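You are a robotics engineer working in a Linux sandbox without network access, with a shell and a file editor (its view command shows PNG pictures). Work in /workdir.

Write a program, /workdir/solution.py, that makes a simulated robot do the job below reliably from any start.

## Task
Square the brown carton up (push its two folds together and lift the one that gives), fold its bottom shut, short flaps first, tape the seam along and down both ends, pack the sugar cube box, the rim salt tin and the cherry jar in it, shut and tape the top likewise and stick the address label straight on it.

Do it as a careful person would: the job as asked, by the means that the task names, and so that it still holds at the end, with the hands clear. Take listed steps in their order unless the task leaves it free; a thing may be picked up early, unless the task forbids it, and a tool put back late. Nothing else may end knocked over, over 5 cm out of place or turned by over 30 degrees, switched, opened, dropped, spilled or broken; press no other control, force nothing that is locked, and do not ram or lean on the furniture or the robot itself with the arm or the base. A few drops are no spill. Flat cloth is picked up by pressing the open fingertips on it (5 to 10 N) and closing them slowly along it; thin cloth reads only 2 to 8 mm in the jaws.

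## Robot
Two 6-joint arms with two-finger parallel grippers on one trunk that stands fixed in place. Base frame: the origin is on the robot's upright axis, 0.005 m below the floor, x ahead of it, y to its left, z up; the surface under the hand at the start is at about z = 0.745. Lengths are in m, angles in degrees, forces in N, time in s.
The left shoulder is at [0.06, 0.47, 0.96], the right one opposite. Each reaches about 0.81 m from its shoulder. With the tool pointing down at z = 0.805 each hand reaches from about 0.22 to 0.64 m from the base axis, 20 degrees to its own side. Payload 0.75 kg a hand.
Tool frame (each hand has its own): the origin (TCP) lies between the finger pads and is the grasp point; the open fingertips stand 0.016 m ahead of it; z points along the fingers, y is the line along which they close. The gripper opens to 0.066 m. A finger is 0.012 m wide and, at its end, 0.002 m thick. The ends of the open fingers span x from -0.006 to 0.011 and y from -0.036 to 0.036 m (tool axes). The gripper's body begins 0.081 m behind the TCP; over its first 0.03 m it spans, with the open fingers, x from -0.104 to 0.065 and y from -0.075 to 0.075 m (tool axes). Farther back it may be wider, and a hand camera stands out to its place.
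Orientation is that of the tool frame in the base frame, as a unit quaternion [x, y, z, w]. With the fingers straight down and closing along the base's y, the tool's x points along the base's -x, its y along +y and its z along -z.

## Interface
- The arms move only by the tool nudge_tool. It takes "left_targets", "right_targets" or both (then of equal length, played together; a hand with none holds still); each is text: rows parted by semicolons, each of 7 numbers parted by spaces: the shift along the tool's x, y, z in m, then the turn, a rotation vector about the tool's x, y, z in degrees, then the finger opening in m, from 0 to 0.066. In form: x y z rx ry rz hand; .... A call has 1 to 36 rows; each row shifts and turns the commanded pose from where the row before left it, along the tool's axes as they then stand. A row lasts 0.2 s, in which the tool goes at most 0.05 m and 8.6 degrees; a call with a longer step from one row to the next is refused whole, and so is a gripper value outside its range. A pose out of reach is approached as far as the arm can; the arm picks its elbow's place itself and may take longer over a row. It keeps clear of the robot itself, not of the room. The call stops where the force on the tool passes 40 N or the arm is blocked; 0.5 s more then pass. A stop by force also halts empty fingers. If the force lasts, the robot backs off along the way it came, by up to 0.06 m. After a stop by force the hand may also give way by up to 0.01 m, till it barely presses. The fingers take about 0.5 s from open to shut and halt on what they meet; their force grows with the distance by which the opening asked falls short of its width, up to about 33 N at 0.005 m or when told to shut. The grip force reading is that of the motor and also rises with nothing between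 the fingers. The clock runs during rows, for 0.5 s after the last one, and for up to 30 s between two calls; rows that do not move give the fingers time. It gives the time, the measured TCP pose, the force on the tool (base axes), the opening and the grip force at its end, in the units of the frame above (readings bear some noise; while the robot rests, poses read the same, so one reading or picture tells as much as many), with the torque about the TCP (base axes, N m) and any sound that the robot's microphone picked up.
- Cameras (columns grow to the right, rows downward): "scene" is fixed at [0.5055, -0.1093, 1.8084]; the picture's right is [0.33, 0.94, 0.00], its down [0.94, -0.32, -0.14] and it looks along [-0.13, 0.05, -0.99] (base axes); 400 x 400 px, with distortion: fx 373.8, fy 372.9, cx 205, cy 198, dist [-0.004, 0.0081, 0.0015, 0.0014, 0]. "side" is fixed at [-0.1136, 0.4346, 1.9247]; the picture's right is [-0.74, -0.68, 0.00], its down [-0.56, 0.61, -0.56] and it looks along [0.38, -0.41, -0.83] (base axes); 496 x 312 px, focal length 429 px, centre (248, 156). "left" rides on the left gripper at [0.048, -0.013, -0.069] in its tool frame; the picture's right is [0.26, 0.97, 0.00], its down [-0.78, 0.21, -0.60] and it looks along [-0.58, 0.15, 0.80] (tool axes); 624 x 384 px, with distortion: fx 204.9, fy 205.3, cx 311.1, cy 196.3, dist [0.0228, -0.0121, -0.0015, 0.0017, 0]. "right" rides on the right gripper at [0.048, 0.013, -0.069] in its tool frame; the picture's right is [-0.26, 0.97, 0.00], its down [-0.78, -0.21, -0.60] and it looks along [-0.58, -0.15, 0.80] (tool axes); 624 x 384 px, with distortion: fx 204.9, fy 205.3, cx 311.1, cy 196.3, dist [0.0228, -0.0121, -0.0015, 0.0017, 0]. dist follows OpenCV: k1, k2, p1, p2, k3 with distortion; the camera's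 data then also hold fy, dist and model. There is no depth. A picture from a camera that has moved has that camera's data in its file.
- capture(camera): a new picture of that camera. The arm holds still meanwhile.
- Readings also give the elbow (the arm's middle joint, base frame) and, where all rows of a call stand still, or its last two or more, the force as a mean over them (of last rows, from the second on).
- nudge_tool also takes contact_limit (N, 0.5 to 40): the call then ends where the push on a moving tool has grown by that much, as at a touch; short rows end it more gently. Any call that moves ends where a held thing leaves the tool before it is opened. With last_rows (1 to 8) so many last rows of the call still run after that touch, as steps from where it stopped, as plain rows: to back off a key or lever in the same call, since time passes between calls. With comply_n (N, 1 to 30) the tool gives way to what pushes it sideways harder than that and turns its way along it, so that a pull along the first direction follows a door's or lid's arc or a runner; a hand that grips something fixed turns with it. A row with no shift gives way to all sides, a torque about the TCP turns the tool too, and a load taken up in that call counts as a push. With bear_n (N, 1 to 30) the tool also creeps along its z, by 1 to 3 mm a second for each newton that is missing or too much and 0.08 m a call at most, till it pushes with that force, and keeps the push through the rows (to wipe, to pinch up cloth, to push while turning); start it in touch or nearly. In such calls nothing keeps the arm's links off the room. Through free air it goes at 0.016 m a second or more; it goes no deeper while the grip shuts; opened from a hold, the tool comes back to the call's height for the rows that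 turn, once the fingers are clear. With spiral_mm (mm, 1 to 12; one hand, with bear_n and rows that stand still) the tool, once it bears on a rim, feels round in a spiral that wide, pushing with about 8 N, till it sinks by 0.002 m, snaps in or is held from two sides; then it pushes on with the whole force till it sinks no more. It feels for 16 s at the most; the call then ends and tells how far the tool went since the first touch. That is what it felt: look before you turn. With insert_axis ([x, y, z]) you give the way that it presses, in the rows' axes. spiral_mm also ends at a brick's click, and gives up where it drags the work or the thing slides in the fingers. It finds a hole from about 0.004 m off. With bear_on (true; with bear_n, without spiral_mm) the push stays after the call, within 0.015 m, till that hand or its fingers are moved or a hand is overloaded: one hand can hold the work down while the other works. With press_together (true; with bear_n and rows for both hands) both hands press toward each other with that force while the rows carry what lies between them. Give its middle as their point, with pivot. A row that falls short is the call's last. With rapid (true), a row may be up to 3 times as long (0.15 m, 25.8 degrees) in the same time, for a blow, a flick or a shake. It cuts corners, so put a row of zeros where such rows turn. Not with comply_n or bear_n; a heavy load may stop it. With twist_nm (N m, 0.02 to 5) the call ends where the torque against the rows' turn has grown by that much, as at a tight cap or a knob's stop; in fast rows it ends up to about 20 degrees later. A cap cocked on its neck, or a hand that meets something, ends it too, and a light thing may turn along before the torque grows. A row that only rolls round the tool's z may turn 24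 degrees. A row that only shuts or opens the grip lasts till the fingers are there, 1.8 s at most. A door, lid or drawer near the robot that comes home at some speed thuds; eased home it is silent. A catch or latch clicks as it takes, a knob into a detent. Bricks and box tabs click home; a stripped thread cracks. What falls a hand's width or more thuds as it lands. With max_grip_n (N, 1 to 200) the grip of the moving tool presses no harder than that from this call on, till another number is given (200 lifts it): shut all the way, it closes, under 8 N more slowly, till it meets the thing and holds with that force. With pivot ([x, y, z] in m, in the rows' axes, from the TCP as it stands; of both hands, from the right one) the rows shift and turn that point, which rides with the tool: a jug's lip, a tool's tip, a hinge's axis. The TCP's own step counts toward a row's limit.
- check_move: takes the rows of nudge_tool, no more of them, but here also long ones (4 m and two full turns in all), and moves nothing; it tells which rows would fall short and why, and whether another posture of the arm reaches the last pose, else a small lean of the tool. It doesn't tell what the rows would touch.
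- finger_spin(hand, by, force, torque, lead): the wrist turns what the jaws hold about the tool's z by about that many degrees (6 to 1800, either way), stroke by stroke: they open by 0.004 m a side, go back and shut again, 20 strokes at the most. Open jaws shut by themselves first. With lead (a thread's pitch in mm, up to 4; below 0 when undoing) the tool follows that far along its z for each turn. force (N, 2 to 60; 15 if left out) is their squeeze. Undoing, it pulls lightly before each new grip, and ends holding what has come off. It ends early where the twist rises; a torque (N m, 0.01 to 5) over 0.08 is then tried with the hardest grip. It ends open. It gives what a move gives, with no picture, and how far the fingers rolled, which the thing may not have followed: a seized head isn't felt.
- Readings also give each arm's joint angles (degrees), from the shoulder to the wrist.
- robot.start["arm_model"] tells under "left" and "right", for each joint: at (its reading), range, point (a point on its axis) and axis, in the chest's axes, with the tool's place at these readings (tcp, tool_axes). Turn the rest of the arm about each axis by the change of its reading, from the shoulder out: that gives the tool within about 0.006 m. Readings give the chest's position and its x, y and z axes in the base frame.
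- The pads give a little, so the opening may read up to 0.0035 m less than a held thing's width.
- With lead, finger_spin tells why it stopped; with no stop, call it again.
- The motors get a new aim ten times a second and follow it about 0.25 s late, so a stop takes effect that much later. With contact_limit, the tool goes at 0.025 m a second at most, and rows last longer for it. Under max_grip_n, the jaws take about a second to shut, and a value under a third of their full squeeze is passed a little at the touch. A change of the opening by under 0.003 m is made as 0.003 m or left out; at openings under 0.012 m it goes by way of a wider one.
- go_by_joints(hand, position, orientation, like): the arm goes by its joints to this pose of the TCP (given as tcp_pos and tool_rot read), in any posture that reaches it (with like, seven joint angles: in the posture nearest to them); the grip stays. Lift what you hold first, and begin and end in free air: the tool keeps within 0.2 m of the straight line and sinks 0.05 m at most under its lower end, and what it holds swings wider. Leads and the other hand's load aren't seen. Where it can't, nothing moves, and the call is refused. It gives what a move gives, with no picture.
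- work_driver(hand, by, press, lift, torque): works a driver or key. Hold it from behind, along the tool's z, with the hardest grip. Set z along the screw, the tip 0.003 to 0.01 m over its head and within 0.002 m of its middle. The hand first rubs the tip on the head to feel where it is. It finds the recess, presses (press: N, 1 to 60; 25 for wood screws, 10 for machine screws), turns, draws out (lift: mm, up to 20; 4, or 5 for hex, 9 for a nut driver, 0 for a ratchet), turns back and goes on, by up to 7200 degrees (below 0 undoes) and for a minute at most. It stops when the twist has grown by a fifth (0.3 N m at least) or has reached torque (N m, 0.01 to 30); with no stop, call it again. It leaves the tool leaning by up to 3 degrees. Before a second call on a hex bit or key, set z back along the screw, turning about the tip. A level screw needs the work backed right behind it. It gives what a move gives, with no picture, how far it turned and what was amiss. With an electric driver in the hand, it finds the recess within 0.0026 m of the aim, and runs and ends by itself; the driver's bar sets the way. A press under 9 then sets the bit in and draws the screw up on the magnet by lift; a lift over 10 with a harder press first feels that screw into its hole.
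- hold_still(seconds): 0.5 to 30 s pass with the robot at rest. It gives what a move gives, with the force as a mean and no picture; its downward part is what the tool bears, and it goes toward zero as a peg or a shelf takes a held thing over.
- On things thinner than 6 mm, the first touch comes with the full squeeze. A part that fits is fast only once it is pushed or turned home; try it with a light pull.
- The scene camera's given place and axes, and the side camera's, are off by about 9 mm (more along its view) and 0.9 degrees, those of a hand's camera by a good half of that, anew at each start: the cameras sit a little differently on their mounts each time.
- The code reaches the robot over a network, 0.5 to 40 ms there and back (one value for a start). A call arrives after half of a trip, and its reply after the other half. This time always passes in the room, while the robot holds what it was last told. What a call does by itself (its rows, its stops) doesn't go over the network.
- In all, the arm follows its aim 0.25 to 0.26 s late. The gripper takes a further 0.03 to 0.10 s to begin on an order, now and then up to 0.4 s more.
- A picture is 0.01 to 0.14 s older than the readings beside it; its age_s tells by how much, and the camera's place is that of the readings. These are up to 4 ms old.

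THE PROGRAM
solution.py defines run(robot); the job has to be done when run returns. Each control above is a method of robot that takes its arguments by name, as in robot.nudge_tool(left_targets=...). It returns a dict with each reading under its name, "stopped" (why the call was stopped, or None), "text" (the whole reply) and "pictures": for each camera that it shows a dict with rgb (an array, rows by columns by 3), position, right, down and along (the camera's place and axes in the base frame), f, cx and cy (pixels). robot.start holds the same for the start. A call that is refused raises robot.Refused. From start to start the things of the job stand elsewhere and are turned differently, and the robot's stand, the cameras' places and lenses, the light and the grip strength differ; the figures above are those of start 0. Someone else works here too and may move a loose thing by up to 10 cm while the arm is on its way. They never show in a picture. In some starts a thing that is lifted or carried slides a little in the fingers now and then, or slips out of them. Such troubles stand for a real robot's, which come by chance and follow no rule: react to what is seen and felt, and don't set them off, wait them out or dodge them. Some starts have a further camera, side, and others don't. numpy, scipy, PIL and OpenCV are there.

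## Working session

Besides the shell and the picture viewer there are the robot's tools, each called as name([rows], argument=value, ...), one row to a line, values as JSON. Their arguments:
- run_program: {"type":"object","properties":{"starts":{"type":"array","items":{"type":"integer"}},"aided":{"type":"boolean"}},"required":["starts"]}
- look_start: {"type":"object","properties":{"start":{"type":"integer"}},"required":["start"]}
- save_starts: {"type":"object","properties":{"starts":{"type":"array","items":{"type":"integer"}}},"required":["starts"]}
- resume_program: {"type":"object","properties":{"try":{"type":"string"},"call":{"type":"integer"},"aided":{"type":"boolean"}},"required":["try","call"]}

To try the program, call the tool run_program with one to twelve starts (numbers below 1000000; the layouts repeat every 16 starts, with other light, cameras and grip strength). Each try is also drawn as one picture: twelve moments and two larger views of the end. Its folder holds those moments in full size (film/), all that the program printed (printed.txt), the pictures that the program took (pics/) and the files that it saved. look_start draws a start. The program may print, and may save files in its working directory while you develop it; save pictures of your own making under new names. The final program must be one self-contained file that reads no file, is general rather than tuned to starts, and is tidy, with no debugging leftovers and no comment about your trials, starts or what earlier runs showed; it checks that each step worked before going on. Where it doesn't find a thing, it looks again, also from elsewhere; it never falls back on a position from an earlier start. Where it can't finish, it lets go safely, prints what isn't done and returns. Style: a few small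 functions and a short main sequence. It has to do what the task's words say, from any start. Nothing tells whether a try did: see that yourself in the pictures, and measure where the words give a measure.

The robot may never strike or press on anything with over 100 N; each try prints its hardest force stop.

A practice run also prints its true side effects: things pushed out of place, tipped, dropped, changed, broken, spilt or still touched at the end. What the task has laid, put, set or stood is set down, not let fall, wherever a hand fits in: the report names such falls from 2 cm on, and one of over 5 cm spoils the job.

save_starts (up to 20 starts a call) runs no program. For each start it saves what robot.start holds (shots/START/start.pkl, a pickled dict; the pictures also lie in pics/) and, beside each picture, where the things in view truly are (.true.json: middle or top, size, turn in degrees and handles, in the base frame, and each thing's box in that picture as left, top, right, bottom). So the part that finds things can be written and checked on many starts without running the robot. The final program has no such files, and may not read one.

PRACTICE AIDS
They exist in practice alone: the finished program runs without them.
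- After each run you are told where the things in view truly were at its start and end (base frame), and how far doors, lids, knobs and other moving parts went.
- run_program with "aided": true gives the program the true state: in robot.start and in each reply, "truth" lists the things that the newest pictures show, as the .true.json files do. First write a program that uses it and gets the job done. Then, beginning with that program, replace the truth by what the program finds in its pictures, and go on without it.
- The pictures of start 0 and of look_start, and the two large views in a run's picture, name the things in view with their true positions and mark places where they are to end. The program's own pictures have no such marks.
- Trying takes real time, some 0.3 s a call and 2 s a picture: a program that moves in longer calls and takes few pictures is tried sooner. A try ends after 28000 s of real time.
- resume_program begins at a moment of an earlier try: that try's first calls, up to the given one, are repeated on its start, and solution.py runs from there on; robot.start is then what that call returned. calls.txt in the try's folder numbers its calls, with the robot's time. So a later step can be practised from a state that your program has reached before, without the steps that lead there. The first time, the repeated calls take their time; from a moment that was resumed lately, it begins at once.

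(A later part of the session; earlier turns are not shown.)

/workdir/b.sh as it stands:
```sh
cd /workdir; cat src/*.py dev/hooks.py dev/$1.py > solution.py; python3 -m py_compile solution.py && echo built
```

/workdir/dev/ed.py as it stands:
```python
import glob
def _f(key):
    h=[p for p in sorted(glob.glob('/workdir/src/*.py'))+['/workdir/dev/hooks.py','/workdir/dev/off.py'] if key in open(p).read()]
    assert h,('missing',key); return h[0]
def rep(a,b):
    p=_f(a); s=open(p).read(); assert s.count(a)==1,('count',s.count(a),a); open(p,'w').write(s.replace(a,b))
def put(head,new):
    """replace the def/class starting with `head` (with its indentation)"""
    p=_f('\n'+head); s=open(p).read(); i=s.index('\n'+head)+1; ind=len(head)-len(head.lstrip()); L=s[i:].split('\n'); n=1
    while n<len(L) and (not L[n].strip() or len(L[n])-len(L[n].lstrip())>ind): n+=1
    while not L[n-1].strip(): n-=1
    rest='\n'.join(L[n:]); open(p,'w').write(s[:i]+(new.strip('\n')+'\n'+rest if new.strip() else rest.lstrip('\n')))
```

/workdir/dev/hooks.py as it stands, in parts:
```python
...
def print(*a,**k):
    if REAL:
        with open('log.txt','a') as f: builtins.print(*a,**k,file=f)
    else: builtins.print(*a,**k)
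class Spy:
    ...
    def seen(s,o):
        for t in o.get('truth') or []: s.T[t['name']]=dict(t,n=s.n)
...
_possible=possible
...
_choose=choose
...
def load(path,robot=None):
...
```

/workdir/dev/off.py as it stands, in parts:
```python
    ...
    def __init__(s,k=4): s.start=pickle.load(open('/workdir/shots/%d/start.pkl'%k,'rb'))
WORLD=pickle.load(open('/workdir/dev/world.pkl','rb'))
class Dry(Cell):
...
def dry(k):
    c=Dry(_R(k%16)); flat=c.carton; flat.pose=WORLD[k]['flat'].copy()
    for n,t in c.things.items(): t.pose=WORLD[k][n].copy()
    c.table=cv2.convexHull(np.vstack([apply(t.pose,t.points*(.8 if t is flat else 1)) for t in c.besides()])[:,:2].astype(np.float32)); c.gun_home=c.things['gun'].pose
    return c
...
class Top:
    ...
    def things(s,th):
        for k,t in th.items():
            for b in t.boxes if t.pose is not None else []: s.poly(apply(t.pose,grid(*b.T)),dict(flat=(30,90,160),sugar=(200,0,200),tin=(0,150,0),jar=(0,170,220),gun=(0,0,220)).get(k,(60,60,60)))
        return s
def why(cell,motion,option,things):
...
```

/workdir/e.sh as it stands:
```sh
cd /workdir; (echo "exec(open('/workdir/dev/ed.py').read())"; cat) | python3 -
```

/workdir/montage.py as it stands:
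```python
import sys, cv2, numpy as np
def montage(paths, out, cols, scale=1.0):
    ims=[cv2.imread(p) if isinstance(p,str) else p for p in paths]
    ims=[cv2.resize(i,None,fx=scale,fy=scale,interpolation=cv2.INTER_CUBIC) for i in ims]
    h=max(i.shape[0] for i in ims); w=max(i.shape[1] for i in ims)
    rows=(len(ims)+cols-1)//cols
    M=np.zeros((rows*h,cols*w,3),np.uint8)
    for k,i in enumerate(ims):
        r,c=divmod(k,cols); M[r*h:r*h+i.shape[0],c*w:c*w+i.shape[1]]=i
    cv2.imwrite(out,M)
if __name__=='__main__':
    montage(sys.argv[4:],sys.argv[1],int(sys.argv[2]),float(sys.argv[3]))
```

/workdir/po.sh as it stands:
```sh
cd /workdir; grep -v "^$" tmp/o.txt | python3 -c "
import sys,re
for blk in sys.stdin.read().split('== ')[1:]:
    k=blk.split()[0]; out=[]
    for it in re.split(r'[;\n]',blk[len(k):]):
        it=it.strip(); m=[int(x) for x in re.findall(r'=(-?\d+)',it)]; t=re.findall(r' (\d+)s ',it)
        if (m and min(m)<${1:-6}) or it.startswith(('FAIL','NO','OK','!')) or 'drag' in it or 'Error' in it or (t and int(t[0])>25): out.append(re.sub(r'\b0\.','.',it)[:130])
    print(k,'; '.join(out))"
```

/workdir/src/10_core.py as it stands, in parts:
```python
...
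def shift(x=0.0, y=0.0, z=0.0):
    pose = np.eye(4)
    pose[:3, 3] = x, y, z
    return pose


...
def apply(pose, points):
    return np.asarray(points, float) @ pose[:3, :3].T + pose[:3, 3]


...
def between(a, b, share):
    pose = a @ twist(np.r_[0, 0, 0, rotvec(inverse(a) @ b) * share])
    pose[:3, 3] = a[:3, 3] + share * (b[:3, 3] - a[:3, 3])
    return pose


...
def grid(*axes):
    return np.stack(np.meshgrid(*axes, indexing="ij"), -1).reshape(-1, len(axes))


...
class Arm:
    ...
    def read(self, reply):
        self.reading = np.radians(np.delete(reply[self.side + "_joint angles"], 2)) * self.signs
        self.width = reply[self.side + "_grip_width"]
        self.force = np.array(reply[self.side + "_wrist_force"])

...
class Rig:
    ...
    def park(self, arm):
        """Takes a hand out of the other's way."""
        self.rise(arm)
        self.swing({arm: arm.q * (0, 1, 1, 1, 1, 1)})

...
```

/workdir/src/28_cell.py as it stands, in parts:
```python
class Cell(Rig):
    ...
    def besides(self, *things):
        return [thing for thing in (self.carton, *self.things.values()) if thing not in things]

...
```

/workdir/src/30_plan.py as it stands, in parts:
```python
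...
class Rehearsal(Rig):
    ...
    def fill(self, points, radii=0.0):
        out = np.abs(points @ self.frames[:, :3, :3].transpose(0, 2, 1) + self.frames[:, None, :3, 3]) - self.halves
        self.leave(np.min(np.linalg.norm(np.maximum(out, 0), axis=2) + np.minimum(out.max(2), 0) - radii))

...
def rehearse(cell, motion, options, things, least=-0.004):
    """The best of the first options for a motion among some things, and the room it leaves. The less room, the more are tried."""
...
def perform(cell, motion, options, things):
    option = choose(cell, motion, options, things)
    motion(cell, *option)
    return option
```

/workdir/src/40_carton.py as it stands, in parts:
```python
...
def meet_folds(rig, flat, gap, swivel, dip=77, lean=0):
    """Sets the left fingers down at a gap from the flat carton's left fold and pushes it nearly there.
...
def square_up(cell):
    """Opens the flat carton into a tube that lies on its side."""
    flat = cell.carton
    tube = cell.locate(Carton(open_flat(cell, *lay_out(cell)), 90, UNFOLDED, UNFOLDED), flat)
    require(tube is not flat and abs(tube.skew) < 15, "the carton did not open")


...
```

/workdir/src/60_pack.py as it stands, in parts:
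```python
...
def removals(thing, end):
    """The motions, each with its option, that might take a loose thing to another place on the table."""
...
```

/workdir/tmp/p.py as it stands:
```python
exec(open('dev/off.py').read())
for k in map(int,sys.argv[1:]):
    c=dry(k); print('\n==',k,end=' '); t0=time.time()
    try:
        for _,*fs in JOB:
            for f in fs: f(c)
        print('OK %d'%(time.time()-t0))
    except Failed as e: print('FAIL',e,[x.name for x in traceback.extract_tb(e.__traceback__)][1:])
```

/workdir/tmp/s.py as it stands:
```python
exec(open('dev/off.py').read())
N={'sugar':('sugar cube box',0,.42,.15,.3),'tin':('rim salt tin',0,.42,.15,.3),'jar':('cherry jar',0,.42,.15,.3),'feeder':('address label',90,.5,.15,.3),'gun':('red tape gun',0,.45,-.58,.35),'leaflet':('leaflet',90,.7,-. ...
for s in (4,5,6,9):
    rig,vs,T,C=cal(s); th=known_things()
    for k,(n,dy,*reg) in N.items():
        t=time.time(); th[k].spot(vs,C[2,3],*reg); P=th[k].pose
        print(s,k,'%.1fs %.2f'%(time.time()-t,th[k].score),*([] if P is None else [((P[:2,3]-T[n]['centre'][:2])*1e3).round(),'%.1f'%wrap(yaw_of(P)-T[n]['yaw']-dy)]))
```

save_starts(starts=[32,33,34,35,36,37,38,39,40,41,42,43,44,45,46,47,48,49,50,51])

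```text
shots/32: start.pkl, pics/000_scene.true.json, pics/000_right.true.json, pics/000_left.true.json, pics/000_side.true.json
shots/33: start.pkl, pics/000_scene.true.json, pics/000_right.true.json, pics/000_left.true.json, pics/000_side.true.json
shots/34: start.pkl, pics/000_scene.true.json, pics/000_right.true.json, pics/000_left.true.json, pics/000_side.true.json
shots/35: start.pkl, pics/000_scene.true.json, pics/000_right.true.json, pics/000_left.true.json, pics/000_side.true.json
shots/36: start.pkl, pics/000_scene.true.json, pics/000_right.true.json, pics/000_left.true.json, pics/000_side.true.json
shots/37: start.pkl, pics/000_scene.true.json, pics/000_right.true.json, pics/000_left.true.json, pics/000_side.true.json
shots/38: start.pkl, pics/000_scene.true.json, pics/000_right.true.json, pics/000_left.true.json, pics/000_side.true.json
shots/39: start.pkl, pics/000_scene.true.json, pics/000_right.true.json, pics/000_left.true.json, pics/000_side.true.json
shots/40: start.pkl, pics/000_scene.true.json, pics/000_right.true.json, pics/000_left.true.json, pics/000_side.true.json
shots/41: start.pkl, pics/000_scene.true.json, pics/000_right.true.json, pics/000_left.true.json, pics/000_side.true.json
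shots/42: start.pkl, pics/000_scene.true.json, pics/000_right.true.json, pics/000_left.true.json, pics/000_side.true.json
shots/43: start.pkl, pics/000_scene.true.json, pics/000_right.true.json, pics/000_left.true.json, pics/000_side.true.json
shots/44: start.pkl, pics/000_scene.true.json, pics/000_right.true.json, pics/000_left.true.json, pics/000_side.true.json
shots/45: start.pkl, pics/000_scene.true.json, pics/000_right.true.json, pics/000_left.true.json, pics/000_side.true.json
shots/46: start.pkl, pics/000_scene.true.json, pics/000_right.true.json, pics/000_left.true.json, pics/000_side.true.json
shots/47: start.pkl, pics/000_scene.true.json, pics/000_right.true.json, pics/000_left.true.json, pics/000_side.true.json
shots/48: start.pkl, pics/000_scene.true.json, pics/000_right.true.json, pics/000_left.true.json, pics/000_side.true.json
shots/49: start.pkl, pics/000_scene.true.json, pics/000_right.true.json, pics/000_left.true.json, pics/000_side.true.json
shots/50: start.pkl, pics/000_scene.true.json, pics/000_right.true.json, pics/000_left.true.json, pics/000_side.true.json
shots/51: start.pkl, pics/000_scene.true.json, pics/000_right.true.json, pics/000_left.true.json, pics/000_side.true.json
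```

save_starts(starts=[52,53,54,55,56,57,58,59,60,61,62,63,16,17,18,19,22,23,24,25])

```text
shots/52: start.pkl, pics/000_scene.true.json, pics/000_right.true.json, pics/000_left.true.json, pics/000_side.true.json
shots/53: start.pkl, pics/000_scene.true.json, pics/000_right.true.json, pics/000_left.true.json, pics/000_side.true.json
shots/54: start.pkl, pics/000_scene.true.json, pics/000_right.true.json, pics/000_left.true.json, pics/000_side.true.json
shots/55: start.pkl, pics/000_scene.true.json, pics/000_right.true.json, pics/000_left.true.json, pics/000_side.true.json
shots/56: start.pkl, pics/000_scene.true.json, pics/000_right.true.json, pics/000_left.true.json, pics/000_side.true.json
shots/57: start.pkl, pics/000_scene.true.json, pics/000_right.true.json, pics/000_left.true.json, pics/000_side.true.json
shots/58: start.pkl, pics/000_scene.true.json, pics/000_right.true.json, pics/000_left.true.json, pics/000_side.true.json
shots/59: start.pkl, pics/000_scene.true.json, pics/000_right.true.json, pics/000_left.true.json, pics/000_side.true.json
shots/60: start.pkl, pics/000_scene.true.json, pics/000_right.true.json, pics/000_left.true.json, pics/000_side.true.json
shots/61: start.pkl, pics/000_scene.true.json, pics/000_right.true.json, pics/000_left.true.json, pics/000_side.true.json
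shots/62: start.pkl, pics/000_scene.true.json, pics/000_right.true.json, pics/000_left.true.json, pics/000_side.true.json
shots/63: start.pkl, pics/000_scene.true.json, pics/000_right.true.json, pics/000_left.true.json, pics/000_side.true.json
shots/16: start.pkl, pics/000_scene.true.json, pics/000_right.true.json, pics/000_left.true.json, pics/000_side.true.json
shots/17: start.pkl, pics/000_scene.true.json, pics/000_right.true.json, pics/000_left.true.json, pics/000_side.true.json
shots/18: start.pkl, pics/000_scene.true.json, pics/000_right.true.json, pics/000_left.true.json, pics/000_side.true.json
shots/19: start.pkl, pics/000_scene.true.json, pics/000_right.true.json, pics/000_left.true.json, pics/000_side.true.json
shots/22: start.pkl, pics/000_scene.true.json, pics/000_right.true.json, pics/000_left.true.json, pics/000_side.true.json
shots/23: start.pkl, pics/000_scene.true.json, pics/000_right.true.json, pics/000_left.true.json, pics/000_side.true.json
shots/24: start.pkl, pics/000_scene.true.json, pics/000_right.true.json, pics/000_left.true.json, pics/000_side.true.json
shots/25: start.pkl, pics/000_scene.true.json, pics/000_right.true.json, pics/000_left.true.json, pics/000_side.true.json
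```

```bash
cd /workdir && cat > tmp/w.py <<'E'
import json,glob,numpy as np,pickle
def T(k):
    d={}
    for f in glob.glob('shots/%d/pics/*.true.json'%k):
        j=json.load(open(f)); j=j if isinstance(j,list) else j.get('things',j)
        for t in j: d[t['name']]=t
    return d
if __name__=='__main__':
  for k in sorted(int(p.split('/')[1]) for p in glob.glob('shots/*')):
    if k<16: continue
    a,b=T(k%16),T(k); s=''
    c=np.subtract(b['brown carton']['centre'],a['brown carton']['centre'])*1e3
    r=[np.abs(np.subtract(b[n]['centre'],a[n]['centre'])*1e3-c).max() for n in a if n in b and 'centre' in a[n]]
    print(k,c.round().astype(int),'%.0f'%(b['brown carton']['yaw']-a['brown carton']['yaw']),'%.0f'%max(r),end=' | ')
E
python3 tmp/w.py
```

```text
16 [0 0 1] 0 1 | 17 [ 0  0 -3] 0 1 | 18 [0 0 1] 0 1 | 19 [ 0  0 -8] 0 1 | 20 [0 0 5] 0 1 | 21 [0 0 6] 0 1 | 22 [0 0 0] 0 1 | 23 [-122  -73   -7] 0 1 | 24 [ 0  0 -1] 0 1 | Traceback (most recent call last):
  File "/workdir/tmp/w.py", line 12, in <module>
    c=np.subtract(b['brown carton']['centre'],a['brown carton']['centre'])*1e3
                  ~^^^^^^^^^^^^^^^^
KeyError: 'brown carton'
```

```bash
cd /workdir && python3 - <<'E'
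exec(open('tmp/w.py').read().split("if __name__")[0])
for k in sorted(int(p.split('/')[1]) for p in glob.glob('shots/*')):
    if k<16: continue
    a,b=T(k%16),T(k)
    D=np.array([np.subtract(b[n]['centre'],a[n]['centre'])*1e3 for n in a if n in b and 'centre' in a[n]])
    if np.abs(D[:,:2]).max()>2: print(k,k%16,np.median(D,0).round().astype(int),'%.0f'%np.ptp(D,axis=0).max(),end=' | ')
W=pickle.load(open('dev/world.pkl','rb'))
print(); print(*['%d:(%.2f %.2f)'%(k,*W[k]['flat'][:2,3]) for k in W])
E
```

```text
23 7 [-121  -73   -7] 1 | 25 9 [50 -8 10] 1 | 33 1 [ 52 -48   8] 1 | 39 7 [-121  -73   -5] 1 | 41 9 [ 42 -57  -8] 1 | 47 15 [ 98 -21  10] 1 | 55 7 [-121  -73   -4] 1 | 57 9 [50 -8  7] 1 | 58 10 [ 52 -49   9] 1 | 
0:(0.41 -0.19) 1:(0.34 -0.18) 2:(0.35 -0.16) 3:(0.37 -0.16) 4:(0.40 -0.14) 5:(0.48 -0.22) 6:(0.33 -0.09) 7:(0.38 -0.08) 8:(0.44 -0.22) 9:(0.25 -0.17) 10:(0.29 -0.14) 11:(0.42 -0.20) 12:(0.38 -0.26) 13:(0.39 -0.15) 14:(0.34 -0.09) 15:(0.30 -0.11)
```

save_starts(starts=[64,65,66,67,68,69,70,71,72,73,74,75,76,77,78,79,26,30,31,29])

```text
shots/64: start.pkl, pics/000_scene.true.json, pics/000_right.true.json, pics/000_left.true.json, pics/000_side.true.json
shots/65: start.pkl, pics/000_scene.true.json, pics/000_right.true.json, pics/000_left.true.json, pics/000_side.true.json
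shots/66: start.pkl, pics/000_scene.true.json, pics/000_right.true.json, pics/000_left.true.json, pics/000_side.true.json
shots/67: start.pkl, pics/000_scene.true.json, pics/000_right.true.json, pics/000_left.true.json, pics/000_side.true.json
shots/68: start.pkl, pics/000_scene.true.json, pics/000_right.true.json, pics/000_left.true.json, pics/000_side.true.json
shots/69: start.pkl, pics/000_scene.true.json, pics/000_right.true.json, pics/000_left.true.json, pics/000_side.true.json
shots/70: start.pkl, pics/000_scene.true.json, pics/000_right.true.json, pics/000_left.true.json, pics/000_side.true.json
shots/71: start.pkl, pics/000_scene.true.json, pics/000_right.true.json, pics/000_left.true.json, pics/000_side.true.json
shots/72: start.pkl, pics/000_scene.true.json, pics/000_right.true.json, pics/000_left.true.json, pics/000_side.true.json
shots/73: start.pkl, pics/000_scene.true.json, pics/000_right.true.json, pics/000_left.true.json, pics/000_side.true.json
shots/74: start.pkl, pics/000_scene.true.json, pics/000_right.true.json, pics/000_left.true.json, pics/000_side.true.json
shots/75: start.pkl, pics/000_scene.true.json, pics/000_right.true.json, pics/000_left.true.json, pics/000_side.true.json
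shots/76: start.pkl, pics/000_scene.true.json, pics/000_right.true.json, pics/000_left.true.json, pics/000_side.true.json
shots/77: start.pkl, pics/000_scene.true.json, pics/000_right.true.json, pics/000_left.true.json, pics/000_side.true.json
shots/78: start.pkl, pics/000_scene.true.json, pics/000_right.true.json, pics/000_left.true.json, pics/000_side.true.json
shots/79: start.pkl, pics/000_scene.true.json, pics/000_right.true.json, pics/000_left.true.json, pics/000_side.true.json
shots/26: start.pkl, pics/000_scene.true.json, pics/000_right.true.json, pics/000_left.true.json, pics/000_side.true.json
shots/30: start.pkl, pics/000_scene.true.json, pics/000_right.true.json, pics/000_left.true.json, pics/000_side.true.json
shots/31: start.pkl, pics/000_scene.true.json, pics/000_right.true.json, pics/000_left.true.json, pics/000_side.true.json
shots/29: start.pkl, pics/000_scene.true.json, pics/000_right.true.json, pics/000_left.true.json, pics/000_side.true.json
```

save_starts(starts=[80,81,82,83,84,85,86,87,88,89,90,91,92,93,94,95,97,105,106,111])

```text
shots/80: start.pkl, pics/000_scene.true.json, pics/000_right.true.json, pics/000_left.true.json, pics/000_side.true.json
shots/81: start.pkl, pics/000_scene.true.json, pics/000_right.true.json, pics/000_left.true.json, pics/000_side.true.json
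shots/82: start.pkl, pics/000_scene.true.json, pics/000_right.true.json, pics/000_left.true.json, pics/000_side.true.json
shots/83: start.pkl, pics/000_scene.true.json, pics/000_right.true.json, pics/000_left.true.json, pics/000_side.true.json
shots/84: start.pkl, pics/000_scene.true.json, pics/000_right.true.json, pics/000_left.true.json, pics/000_side.true.json
shots/85: start.pkl, pics/000_scene.true.json, pics/000_right.true.json, pics/000_left.true.json, pics/000_side.true.json
shots/86: start.pkl, pics/000_scene.true.json, pics/000_right.true.json, pics/000_left.true.json, pics/000_side.true.json
shots/87: start.pkl, pics/000_scene.true.json, pics/000_right.true.json, pics/000_left.true.json, pics/000_side.true.json
shots/88: start.pkl, pics/000_scene.true.json, pics/000_right.true.json, pics/000_left.true.json, pics/000_side.true.json
shots/89: start.pkl, pics/000_scene.true.json, pics/000_right.true.json, pics/000_left.true.json, pics/000_side.true.json
shots/90: start.pkl, pics/000_scene.true.json, pics/000_right.true.json, pics/000_left.true.json, pics/000_side.true.json
shots/91: start.pkl, pics/000_scene.true.json, pics/000_right.true.json, pics/000_left.true.json, pics/000_side.true.json
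shots/92: start.pkl, pics/000_scene.true.json, pics/000_right.true.json, pics/000_left.true.json, pics/000_side.true.json
shots/93: start.pkl, pics/000_scene.true.json, pics/000_right.true.json, pics/000_left.true.json, pics/000_side.true.json
shots/94: start.pkl, pics/000_scene.true.json, pics/000_right.true.json, pics/000_left.true.json, pics/000_side.true.json
shots/95: start.pkl, pics/000_scene.true.json, pics/000_right.true.json, pics/000_left.true.json, pics/000_side.true.json
shots/97: start.pkl, pics/000_scene.true.json, pics/000_right.true.json, pics/000_left.true.json, pics/000_side.true.json
shots/105: start.pkl, pics/000_scene.true.json, pics/000_right.true.json, pics/000_left.true.json, pics/000_side.true.json
shots/106: start.pkl, pics/000_scene.true.json, pics/000_right.true.json, pics/000_left.true.json, pics/000_side.true.json
shots/111: start.pkl, pics/000_scene.true.json, pics/000_right.true.json, pics/000_left.true.json, pics/000_side.true.json
```

```bash
cd /workdir && python3 - <<'E'
exec(open('tmp/w.py').read().split("if __name__")[0])
W=pickle.load(open('dev/world.pkl','rb')); seen=set(); Zs=[]
for k in sorted(int(p.split('/')[1]) for p in glob.glob('shots/*')):
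    if k<16: continue
    a,b=T(k%16),T(k)
    D=np.array([np.subtract(b[n]['centre'],a[n]['centre'])*1e3 for n in a if n in b and 'centre' in a[n]]); d=np.median(D,0)
    Zs.append(W[k%16]['flat'][2,3]+d[2]/1e3)
    key=(k%16,*np.round(d[:2]/12))
    if np.abs(D[:,:2]).max()>2:
        print(k,k%16,d.round().astype(int),'%.0f'%np.ptp(D,axis=0).max(),end=' | ')
        if key not in seen:
            seen.add(key); S=np.eye(4); S[:3,3]=d/1e3; W[k]={n:S@p for n,p in W[k%16].items()}
print(list(W),min(Zs),max(Zs)); pickle.dump(W,open('dev/world.pkl','wb'))
E
```

```text
23 7 [-121  -73   -7] 1 | 25 9 [50 -8 10] 1 | 31 15 [ 98 -21  19] 1 | 33 1 [ 52 -48   8] 1 | 39 7 [-121  -73   -5] 1 | 41 9 [ 42 -57  -8] 1 | 47 15 [ 98 -21  10] 1 | 55 7 [-121  -73   -4] 1 | 57 9 [50 -8  7] 1 | 58 10 [ 52 -49   9] 1 | 65 1 [ 52 -48   7] 1 | 71 7 [-121  -73  -11] 1 | 73 9 [ 42 -57  -8] 1 | 81 1 [ 52 -48   6] 1 | 89 9 [50 -8  7] 1 | 95 15 [ 98 -21  10] 1 | 105 9 [ 42 -57  -9] 1 | 106 10 [ 52 -49  15] 1 | 111 15 [ 98 -21  16] 1 | [0, 1, 2, 3, 4, 5, 6, 7, 8, 9, 10, 11, 12, 13, 14, 15, 23, 25, 31, 33, 41, 58] 0.73 0.75
```

```bash
cd /workdir && sh e.sh <<'E'
rep('''        return np.vstack([grid(*np.linspace(*box, 4).T) for box in self.boxes])''','''        return np.vstack([grid(*(np.linspace(low, high, 2 + int((high - low) / 0.05)) for low, high in box.T)) for box in self.boxes])''')
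rep('''    @property
    def points(self):''','''    @cached_property
    def points(self):''')
rep('''    start, end = meet_folds(rig, flat.pose @ shift(x), gap, 0, dip, lean)''','''    for share in (0.5, 1):
        rig.fill(apply(between(flat.pose, end, share), 0.92 * flat.points))
    start, end = meet_folds(rig, flat.pose @ shift(x), gap, 0, dip, lean)''')
E
cat > par.sh <<'E'
cd /workdir; P=$1; shift; L=${@:-0 1 2 3 4 5 6 7 8 9 10 11 12 13 14 15 23 25 31 33 41 58}; rm -f tmp/o_*.txt; echo $L | tr ' ' '\n' | xargs -P2 -I{} sh -c "python3 $P {} > tmp/o_{}.txt 2>&1"; for k in $L; do cat tmp/o_$k.txt; done
E
time sh par.sh tmp/p.py > tmp/o.txt; sh po.sh 0
```

```text
0 NO move_it_away [(.382 .242 -99)] there is no room to open the carton=-1000; FAIL there is no room to move it away ['square_up', 'lay_out', 'make_room', 'move_away', 'choose', 'choose', 'rehearse']
1 remove 0s [drag_good 0 box(.223 .058 -87) 270 83 (.300 .060 -90)]; OK 45
2 OK 18
3 NO move_it_away [(.300 .030 90)] move_good=-24 carton/box=-3 remove=4; NO move_it_away [(.300 .030 0)] remove=-17 move_good=-15 box/box=0; NO move_it_away [(.300 .030 0)] remove=-17 move_good=-12 box/box=-3; NO move_it_away [(.300 .030 90)] move_good=-24 carton/box=-3 remove=4; NO move_it_away [(.300 .030 0)] remove=-17 move_good=-15 box/box=0; NO move_it_away [(.300 .030 0)] remove=-17 move_good=-12 box/box=-3; OK 59
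4 NO move_it_away [(.300 .030 90)] move_good=-14 remove=-3 tin/box=0; OK 33
5 OK 19
6 ?stand_it_up 42s no; OK 69
7 OK 21
8 remove 0s [drag_good 0 box(.275 .048 111) 90 90 (.270 .120 90)] jar/box=6; NO move_it_away [(.300 .030 0)] move_good=-17 remove=-3; OK 59
9 OK 27
10 NO move_it_away [(.300 .030 90)] move_good=-14 remove=-1 tin/box=0; remove 0s [drag_good 0 box(.253 .182 -98) 90 90 (.270 .090 -90)] base/r15=9; OK 87
11 OK 21
12 OK 19
13 OK 31
14 ?stand_it_up 43s no; remove 0s [drag_good 0 box(.240 .155 -91) 90 90 (.270 .090 -90)] base/r15=9; OK 75
15 OK 28
23 NO move_it_away [(.300 .030 0)] move_good=-11 remove=0; NO move_it_away [(.300 .030 0)] move_good=-11 remove=0; OK 92
25 OK 12
31 ?stand_it_up 40s no; OK 55
33 OK 17
41 !ARMS ('run_tape', 113) 6; !ARMS ('run_tape', 114) 9; OK 25
58 OK 20
real	7m15.983s
user	14m11.152s
sys	0m2.124s
```

```bash
cd /workdir && cut -c1-900 tmp/o_0.txt; grep -o "stand_it_up[^;]*;[^;]*;[^;]*;[^;]*;[^;]*;[^;]*;[^;]*;" tmp/o_31.txt | cut -c1-900 | head -2; cut -c1-1200 tmp/o_23.txt | head -3
```

```text
== 0  ?open_flat 0s no; ?open_the_carton 5s no;open_the_carton 0s [(0.380 -0.180 5) 0.06] ;  ?open_the_carton 0s no;move_it_away 0s [(0.381 -0.617 8)] ; remove 0s [shove_gun gun(0.381 -0.587 8) (0.381 -0.617 8) 0] ;  ?open_the_carton 0s no;move_it_away 4s [(0.475 -0.007 -11)] remove=3 jar/box=3; remove 0s [move_good 1 box(0.505 -0.037 -11) 0 75 (0.475 -0.007 -11) 0.085] carton/r2=3 feeder/r14=5 jar/r14=6 joint=6;  ?open_the_carton 0s no;NO move_it_away [(0.382 0.242 -99)] there is no room to open the carton=-1000
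FAIL there is no room to move it away ['square_up', 'lay_out', 'make_room', 'move_away', 'choose', 'choose', 'rehearse']
stand_it_up 40s no;stand_it_up 0s [(0.392 -0.181 -97) (0.400 -0.180 -72) [0.012 0.03] 0.02] ;  ?stand_it_up 0s [(0.392 -0.181 -97) (0.400 -0.180 -72) [0.012 0.03] 0.02] ; ?stand_it_up 0s [(0.392 -0.181 -97) (0.400 -0.180 -72) [0.012 0.03] 0.02] ; ?stand_it_up 0s [(0.392 -0.181 -97) (0.400 -0.180 -72) [0.012 0.03] 0.02] ; ?stand_it_up 0s no;move_it_away 0s [(0.415 0.149 146)] ;

== 23  ?open_flat 0s no; ?open_the_carton 5s no;open_the_carton 0s [(0.360 -0.180 5) 0.06] ;  ?open_the_carton 0s [(0.360 -0.180 5) 0.06] ; ?open_the_carton 0s no;move_it_away 0s [(0.337 0.064 32)] ; remove 0s [move_good 0 box(0.337 0.034 32) 0 90 (0.337 0.064 32) 0.085] ;  ?open_the_carton 0s [(0.360 -0.180 5) 0.06] ; ?open_the_carton 0s no;move_it_away 1s [(0.471 0.009 -137)] feeder/box=9; remove 0s [move_good 1 jar(0.441 -0.051 -137) 120 75 (0.471 0.009 -97) 0.085] ; slide_flat 0s [(0.261 -0.151 -5) (0.360 -0.180 5) 0.009 0 77 0.035] ;  ?open_flat 0s [(0.360 -0.180 5) 0 0.06] ; ?stand_it_up 1s [(0.364 -0.231 -85) (0.380 -0.180 -82) [0.012 0.03] 0.02] ; ?room_to_crease 0s [(0.380 -0.180 -82)] ;crease_short_flaps 0s [(0.380 -0.180 -82) 30 90] ;  ?room_to_crease 0s [(0.380 -0.180 -82)] ;crease_short_flaps 0s [(0.380 -0.180 -82) 110 0] ;  ?work_on_the_carton 0s [(0.380 -0.180 -48)] ;slide 0s [(0.380 -0.180 -82) (0.380 -0.180 -48) 9 45] ;  ?close 0s [(0.380 -0.180 -48)] ; ?take_gun 0s no;move_it_away 0s [(0.407 -0.676 -24)] ; remove 0s [shove_gun gun(0.347 -0.676 -24) (0.407 -0.676 -24) 0] ; run_tape 0s [(0.380 -0.180 -48) 118 0] ;  ?work_on_the_carton 2s [(0.380 -0.180 -82)] roll_ov
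 ?move_good 0s no;NO move_it_away [(0.300 0.030 0)] move_good=-11 remove=0
```

```bash
cd /workdir && cat > tmp/q.py <<'E'
exec(open('dev/off.py').read())
c=dry(0); _p=possible
def possible(cell,motion,options,things,least):
    if len(things)==1: print('\n>>',things[0].name,least,why(cell,motion,options[0],things),'|',why(cell,motion,options[0],[]),np.degrees(cell.right.q).round(),np.degrees(cell.left.q).round())
    return _possible(cell,motion,options,things,least)
def choose(*a): return _choose(*a)
try: square_up(c)
except Failed as e: print(e)
E
python3 tmp/q.py | grep ">>"
```

```text
>> tape gun 0.005 slide_flat=-8 gun/r14=-1 |  [ 38. -42. 120.   0.  74.  -0.] [-62.  18.  61.   0.  74.  -0.]
>> sugar cube box 0.005 slide_flat=-2 box/box=5 |  [-32.  -1. 117.   0.  64. -40.] [-62.  18.  61.   0.  74.  -0.]
>> rim salt tin 0.005 joint=-12 slide_flat=9 | joint=-12 slide_flat=9 [ 53.  64.  25. -13.  85.  64.] [ 0. 15. 57.  0. 74. -0.]
```

```bash
cd /workdir && sh e.sh <<'E'
rep('''        least = min(0.005, rehearse(cell, motion, [option], [])[1] - 0.002)
        for thing in loose:
''','''        for thing in loose:
            least = min(0.005, rehearse(cell, motion, [option], [])[1] - 0.002)
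''')
rep('''    perform(cell, remove, removals(thing, end), cell.besides(thing))
    thing.pose = end
''','''    perform(cell, remove, removals(thing, end), cell.besides(thing))
    thing.pose = end
    for arm in cell.arms:
        cell.park(arm)
''')
E
sh par.sh tmp/p.py 0 3 8 10 23 14 > tmp/o.txt; sh po.sh -3 | sed 's/NO move_it[^;]*; //g'; sh b.sh rr
```

```text
0 OK 71
3 OK 53
8 remove 0s [drag_good 0 box(.275 .048 111) 90 90 (.270 .120 90)] jar/box=6; OK 52
10 remove 0s [drag_good 0 box(.253 .182 -98) 90 90 (.270 .090 -90)] base/r15=9; OK 78
23 OK 85
14 ?stand_it_up 37s no; remove 0s [drag_good 0 box(.240 .155 -91) 90 90 (.270 .090 -90)] base/r15=9; OK 64
built
```

run_program(starts=[0,6,14,18,21,23,24,28,31,9,15,7], aided=true)

```text
start 0: the program ran to its end; ended at 1036 s after 549 calls; force stops 0; side effects: none; picture: runs/114_start0/film.png
truly, at the start (base frame, m): brown carton middle [0.407, -0.194, 0.746], turned -92.0 degrees; sugar cube box middle [0.505, -0.037, 0.762], turned -11.0 degrees; brown carton inside top [0.357, -0.192, 0.833], turned -92.0 degrees; rim salt tin middle [0.382, 0.242, 0.762], turned -99.0 degrees; cherry jar middle [0.388, -0.016, 0.775], turned -57.0 degrees; address label middle [0.491, 0.12, 0.82], turned -92.0 degrees; label feeder middle [0.517, 0.12, 0.782], turned -92.0 degrees; brown carton left bottom flap middle [0.314, -0.155, 0.753], turned to 0.0 degrees (shut 90.0, open 0.0); brown carton left wall middle [0.408, -0.159, 0.753], turned to 2.0 degrees (shut 90.0, open 0.0); brown carton front bottom flap middle [0.308, -0.19, 0.746], turned to 0.0 degrees (shut 90.0, open 0.0); brown carton back bottom flap middle [0.301, -0.36, 0.756], turned to 0.0 degrees (shut 90.0, open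 0.0); brown carton back wall middle [0.4, -0.364, 0.756], turned to 178.0 degrees (shut 90.0, open 0.0); brown carton left top flap middle [0.503, -0.163, 0.753], turned to 0.0 degrees (shut 90.0, open 0.0); brown carton front top flap middle [0.506, -0.199, 0.746], turned to 0.0 degrees (shut 90.0, open 0.0); brown carton back top flap middle [0.498, -0.368, 0.756], turned to 0.0 degrees (shut 90.0, open 0.0)
truly, at the end (base frame, m): brown carton middle [0.563, -0.368, 0.886], turned -14.0 degrees; sugar cube box middle [0.242, 0.05, 0.762], turned -42.0 degrees; brown carton inside top [0.585, -0.284, 0.936], turned -14.0 degrees; rim salt tin middle [0.382, 0.242, 0.762], turned -99.0 degrees; cherry jar middle [0.327, 0.105, 0.775], turned -58.0 degrees; address label middle [0.491, 0.12, 0.82], turned -92.0 degrees; brown carton front bottom flap middle [0.57, -0.34, 0.974], turned to 41.8 degrees (shut 90.0, open 0.0); brown carton right bottom flap middle [0.658, -0.304, 0.939], turned to 88.7 degrees (shut 90.0, open 0.0); brown carton back bottom flap middle [0.592, -0.23, 0.97], turned to 50.1 degrees (shut 90.0, open 0.0); brown carton left bottom flap middle [0.506, -0.262, 0.939], turned to 88.8 degrees (shut 90.0, open 0.0); brown carton left wall middle [0.464, -0.253, 0.886], turned to 92.0 degrees (shut 90.0, open 0.0); brown carton back wall middle [0.6, -0.198, 0.886], turned to 88.0 degrees (shut 90.0, open 0.0); brown carton front top flap middle [0.563, -0.368, 0.787], turned to 0.6 degrees (shut 90.0, open 0.0); brown carton left top flap middle [0.465, -0.253, 0.791], turned to 1.3 degrees (shut 90.0, open 0.0); leaflet middle [0.812, -0.248, 0.877], turned -92.0 degrees; red tape gun middle [0.457, -0.631, 0.774], turned 11.0 degrees
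truly, parts that move: brown carton left bottom flap turns from 90 (shut) to 0 (open) degrees: 0 at the start, 0 to 107.5 on the way, 88.8 at the end; brown carton left wall turns from 90 (shut) to 0 (open) degrees: 2 at the start, 2 to 135 on the way, 92 at the end; brown carton front bottom flap turns from 90 (shut) to 0 (open) degrees: 0 at the start, 0 to 90.2 on the way, 41.8 at the end; brown carton back bottom flap turns from 90 (shut) to 0 (open) degrees: 0 at the start, -0.3 to 90.2 on the way, 50.1 at the end; brown carton back wall turns from 90 (shut) to 0 (open) degrees: 178 at the start, 45 to 178 on the way, 88 at the end; brown carton left top flap turns from 90 (shut) to 0 (open) degrees: 0 at the start, -0.8 to 1.4 on the way, 1.3 at the end; brown carton front top flap turns from 90 (shut) to 0 (open) degrees: 0 at the start, 0 to 1.8 on the way, 0.6 at the end; brown carton back top flap turns from 90 (shut) to 0 (open) degrees: 0 at the start, -1.4 to 2.4 on the way, 1.3 at the end

start 6: the program ran to its end; ended at 890 s after 467 calls; force stops 0; side effects: gift carton is still touched; picture: runs/114_start6/film.png
truly, at the start (base frame, m): brown carton middle [0.332, -0.089, 0.746], turned -99.0 degrees; sugar cube box middle [0.272, 0.153, 0.761], turned -134.0 degrees; brown carton inside top [0.283, -0.082, 0.833], turned -99.0 degrees; rim salt tin middle [0.368, 0.335, 0.761], turned 2.0 degrees; cherry jar middle [0.362, 0.087, 0.774], turned 25.0 degrees; address label middle [0.496, 0.126, 0.82], turned -114.0 degrees; brown carton left wall middle [0.338, -0.055, 0.753], turned to 2.0 degrees (shut 90.0, open 0.0); brown carton left top flap middle [0.431, -0.069, 0.753], turned to 0.0 degrees (shut 90.0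, open 0.0); brown carton front top flap middle [0.43, -0.105, 0.746], turned to 0.0 degrees (shut 90.0, open 0.0); brown carton left bottom flap middle [0.244, -0.04, 0.753], turned to 0.0 degrees (shut 90.0, open 0.0); brown carton front bottom flap middle [0.235, -0.074, 0.746], turned to 0.0 degrees (shut 90.0, open 0.0); label feeder middle [0.519, 0.116, 0.782], turned -114.0 degrees; brown carton back wall middle [0.306, -0.257, 0.756], turned to 178.0 degrees (shut 90.0, open 0.0); brown carton back top flap middle [0.404, -0.272, 0.756], turned to 0.0 degrees (shut 90.0, open 0.0); brown carton back bottom flap middle [0.208, -0.242, 0.756], turned to 0.0 degrees (shut 90.0, open 0.0); leaflet middle [0.622, -0.214, 0.877], turned -96.0 degrees
truly, at the end (base frame, m): brown carton middle [0.276, -0.249, 0.886], turned -32.0 degrees; sugar cube box middle [0.272, 0.153, 0.761], turned -134.0 degrees; brown carton inside top [0.323, -0.175, 0.935], turned -32.0 degrees; rim salt tin middle [0.368, 0.335, 0.761], turned 2.0 degrees; cherry jar middle [0.361, 0.148, 0.774], turned 26.0 degrees; address label middle [0.496, 0.126, 0.82], turned -114.0 degrees; brown carton front bottom flap middle [0.292, -0.224, 0.973], turned to 43.0 degrees (shut 90.0, open 0.0); brown carton right bottom flap middle [0.386, -0.217, 0.939], turned to 88.6 degrees (shut 90.0, open 0.0); brown carton back bottom flap middle [0.345, -0.128, 0.968], turned to 52.8 degrees (shut 90.0, open 0.0); brown carton right wall middle [0.423, -0.238, 0.886], turned to 91.9 degrees (shut 90.0, open 0.0); brown carton left bottom flap middle [0.254, -0.131, 0.938], turned to 88.8 degrees (shut 90.0, open 0.0); brown carton back wall middle [0.364, -0.099, 0.886], turned to 88.1 degrees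 (shut 90.0, open 0.0); brown carton front top flap middle [0.277, -0.249, 0.787], turned to 0.1 degrees (shut 90.0, open 0.0); brown carton left wall middle [0.217, -0.109, 0.886], turned to 91.9 degrees (shut 90.0, open 0.0)
truly, parts that move: brown carton left wall turns from 90 (shut) to 0 (open) degrees: 2 at the start, 2 to 135 on the way, 91.9 at the end; brown carton left top flap turns from 90 (shut) to 0 (open) degrees: 0 at the start, 0 to 1.3 on the way, 1.3 at the end; brown carton front top flap turns from 90 (shut) to 0 (open) degrees: 0 at the start, 0 to 2.2 on the way, 0.1 at the end; brown carton left bottom flap turns from 90 (shut) to 0 (open) degrees: 0 at the start, 0 to 108.8 on the way, 88.8 at the end; brown carton front bottom flap turns from 90 (shut) to 0 (open) degrees: 0 at the start, -0.1 to 90.1 on the way, 43 at the end; brown carton back wall turns from 90 (shut) to 0 (open) degrees: 178 at the start, 45 to 178 on the way, 88.1 at the end; brown carton back top flap turns from 90 (shut) to 0 (open) degrees: 0 at the start, -0.4 to 1.6 on the way, 0.2 at the end; brown carton back bottom flap turns from 90 (shut) to 0 (open) degrees: 0 at the start, -0.1 to 90.2 on the way, 52.8 at the end

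start 14: the program ran to its end; ended at 1069 s after 561 calls; force stops 4, the hardest at 46 N; side effects: none; picture: runs/114_start14/film.png
truly, at the start (base frame, m): brown carton middle [0.339, -0.093, 0.738], turned -91.0 degrees; sugar cube box middle [0.24, 0.155, 0.753], turned -91.0 degrees; brown carton inside top [0.289, -0.092, 0.824], turned -91.0 degrees; rim salt tin middle [0.388, 0.073, 0.753], turned -108.0 degrees; cherry jar middle [0.471, 0.057, 0.766], turned 162.0 degrees; address label middle [0.451, 0.179, 0.811], turned -91.0 degrees; label feeder middle [0.477, 0.179, 0.773], turned -91.0 degrees; brown carton left wall middle [0.34, -0.058, 0.744], turned to 2.0 degrees (shut 90.0, open 0.0); brown carton left bottom flap middle [0.245, -0.055, 0.744], turned to 0.0 degrees (shut 90.0, open 0.0); brown carton front bottom flap middle [0.24, -0.09, 0.738], turned to 0.0 degrees (shut 90.0, open 0.0); brown carton left top flap middle [0.435, -0.06, 0.744], turned to 0.0 degrees (shut 90.0, open 0.0); brown carton back bottom flap middle [0.236, -0.26, 0.747], turned to 0.0 degrees (shut 90.0, open 0.0); brown carton front top flap middle [0.438, -0.095, 0.738], turned to 0.0 degrees (shut 90.0, open 0.0); brown carton back wall middle [0.334, -0.263, 0.747], turned to 178.0 degrees (shut 90.0, open 0.0); brown carton right bottom flap middle [0.239, -0.295, 0.741], turned to -0.0 degrees (shut 90.0, open 0.0); brown carton right wall middle [0.334, -0.298, 0.741], turned to 2.0 degrees (shut 90.0, open 0.0)
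truly, at the end (base frame, m): brown carton middle [0.331, -0.226, 0.877], turned -87.0 degrees; sugar cube box middle [0.24, 0.155, 0.753], turned -91.0 degrees; brown carton inside top [0.418, -0.221, 0.927], turned -87.0 degrees; rim salt tin middle [0.388, 0.073, 0.753], turned -108.0 degrees; cherry jar middle [0.469, 0.063, 0.766], turned 157.0 degrees; address label middle [0.451, 0.179, 0.811], turned -91.0 degrees; brown carton right bottom flap middle [0.422, -0.301, 0.931], turned to 86.9 degrees (shut 90.0, open 0.0); brown carton front bottom flap middle [0.365, -0.224, 0.959], turned to 52.7 degrees (shut 90.0, open 0.0); brown carton back bottom flap middle [0.481, -0.221, 0.969], turned to 32.7 degrees (shut 90.0, open 0.0); brown carton right wall middle [0.424, -0.344, 0.877], turned to 89.1 degrees (shut 90.0, open 0.0); brown carton left bottom flap middle [0.413, -0.144, 0.926], turned to 93.9 degrees (shut 90.0, open 0.0); brown carton back wall middle [0.505, -0.22, 0.877], turned to 90.9 degrees (shut 90.0, open 0.0); brown carton right top flap middle [0.424, -0.344, 0.782], turned to 0.0 degrees (shut 90.0, open 0.0); brown carton left wall middle [0.412, -0.101, 0.877], turned to 89.1 degrees (shut 90.0, open 0.0); brown carton front top flap middle [0.332, -0.226, 0.778], turned to 0.8 degrees (shut 90.0, open 0.0); red tape gun middle [0.436, -0.569, 0.765], turned 7.0 degrees
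truly, parts that move: brown carton left wall turns from 90 (shut) to 0 (open) degrees: 2 at the start, 2 to 135 on the way, 89.1 at the end; brown carton left bottom flap turns from 90 (shut) to 0 (open) degrees: 0 at the start, 0 to 163.2 on the way, 93.9 at the end; brown carton front bottom flap turns from 90 (shut) to 0 (open) degrees: 0 at the start, -0.5 to 89.8 on the way, 52.7 at the end; brown carton left top flap turns from 90 (shut) to 0 (open) degrees: 0 at the start, 0 to 0.8 on the way, 0.7 at the end; brown carton back bottom flap turns from 90 (shut) to 0 (open) degrees: 0 at the start, -1.3 to 90 on the way, 32.7 at the end; brown carton front top flap turns from 90 (shut) to 0 (open) degrees: 0 at the start, -0.8 to 3.3 on the way, 0.8 at the end; brown carton back wall turns from 90 (shut) to 0 (open) degrees: 178 at the start, 45 to 178 on the way, 90.9 at the end; brown carton right bottom flap turns from 90 (shut) to 0 (open) degrees: -0 at the start, -0 to 103.3 on the way, 86.9 at the end

start 18: the program ran to its end; ended at 1276 s after 682 calls; force stops 0; side effects: none; picture: runs/114_start18/film.png
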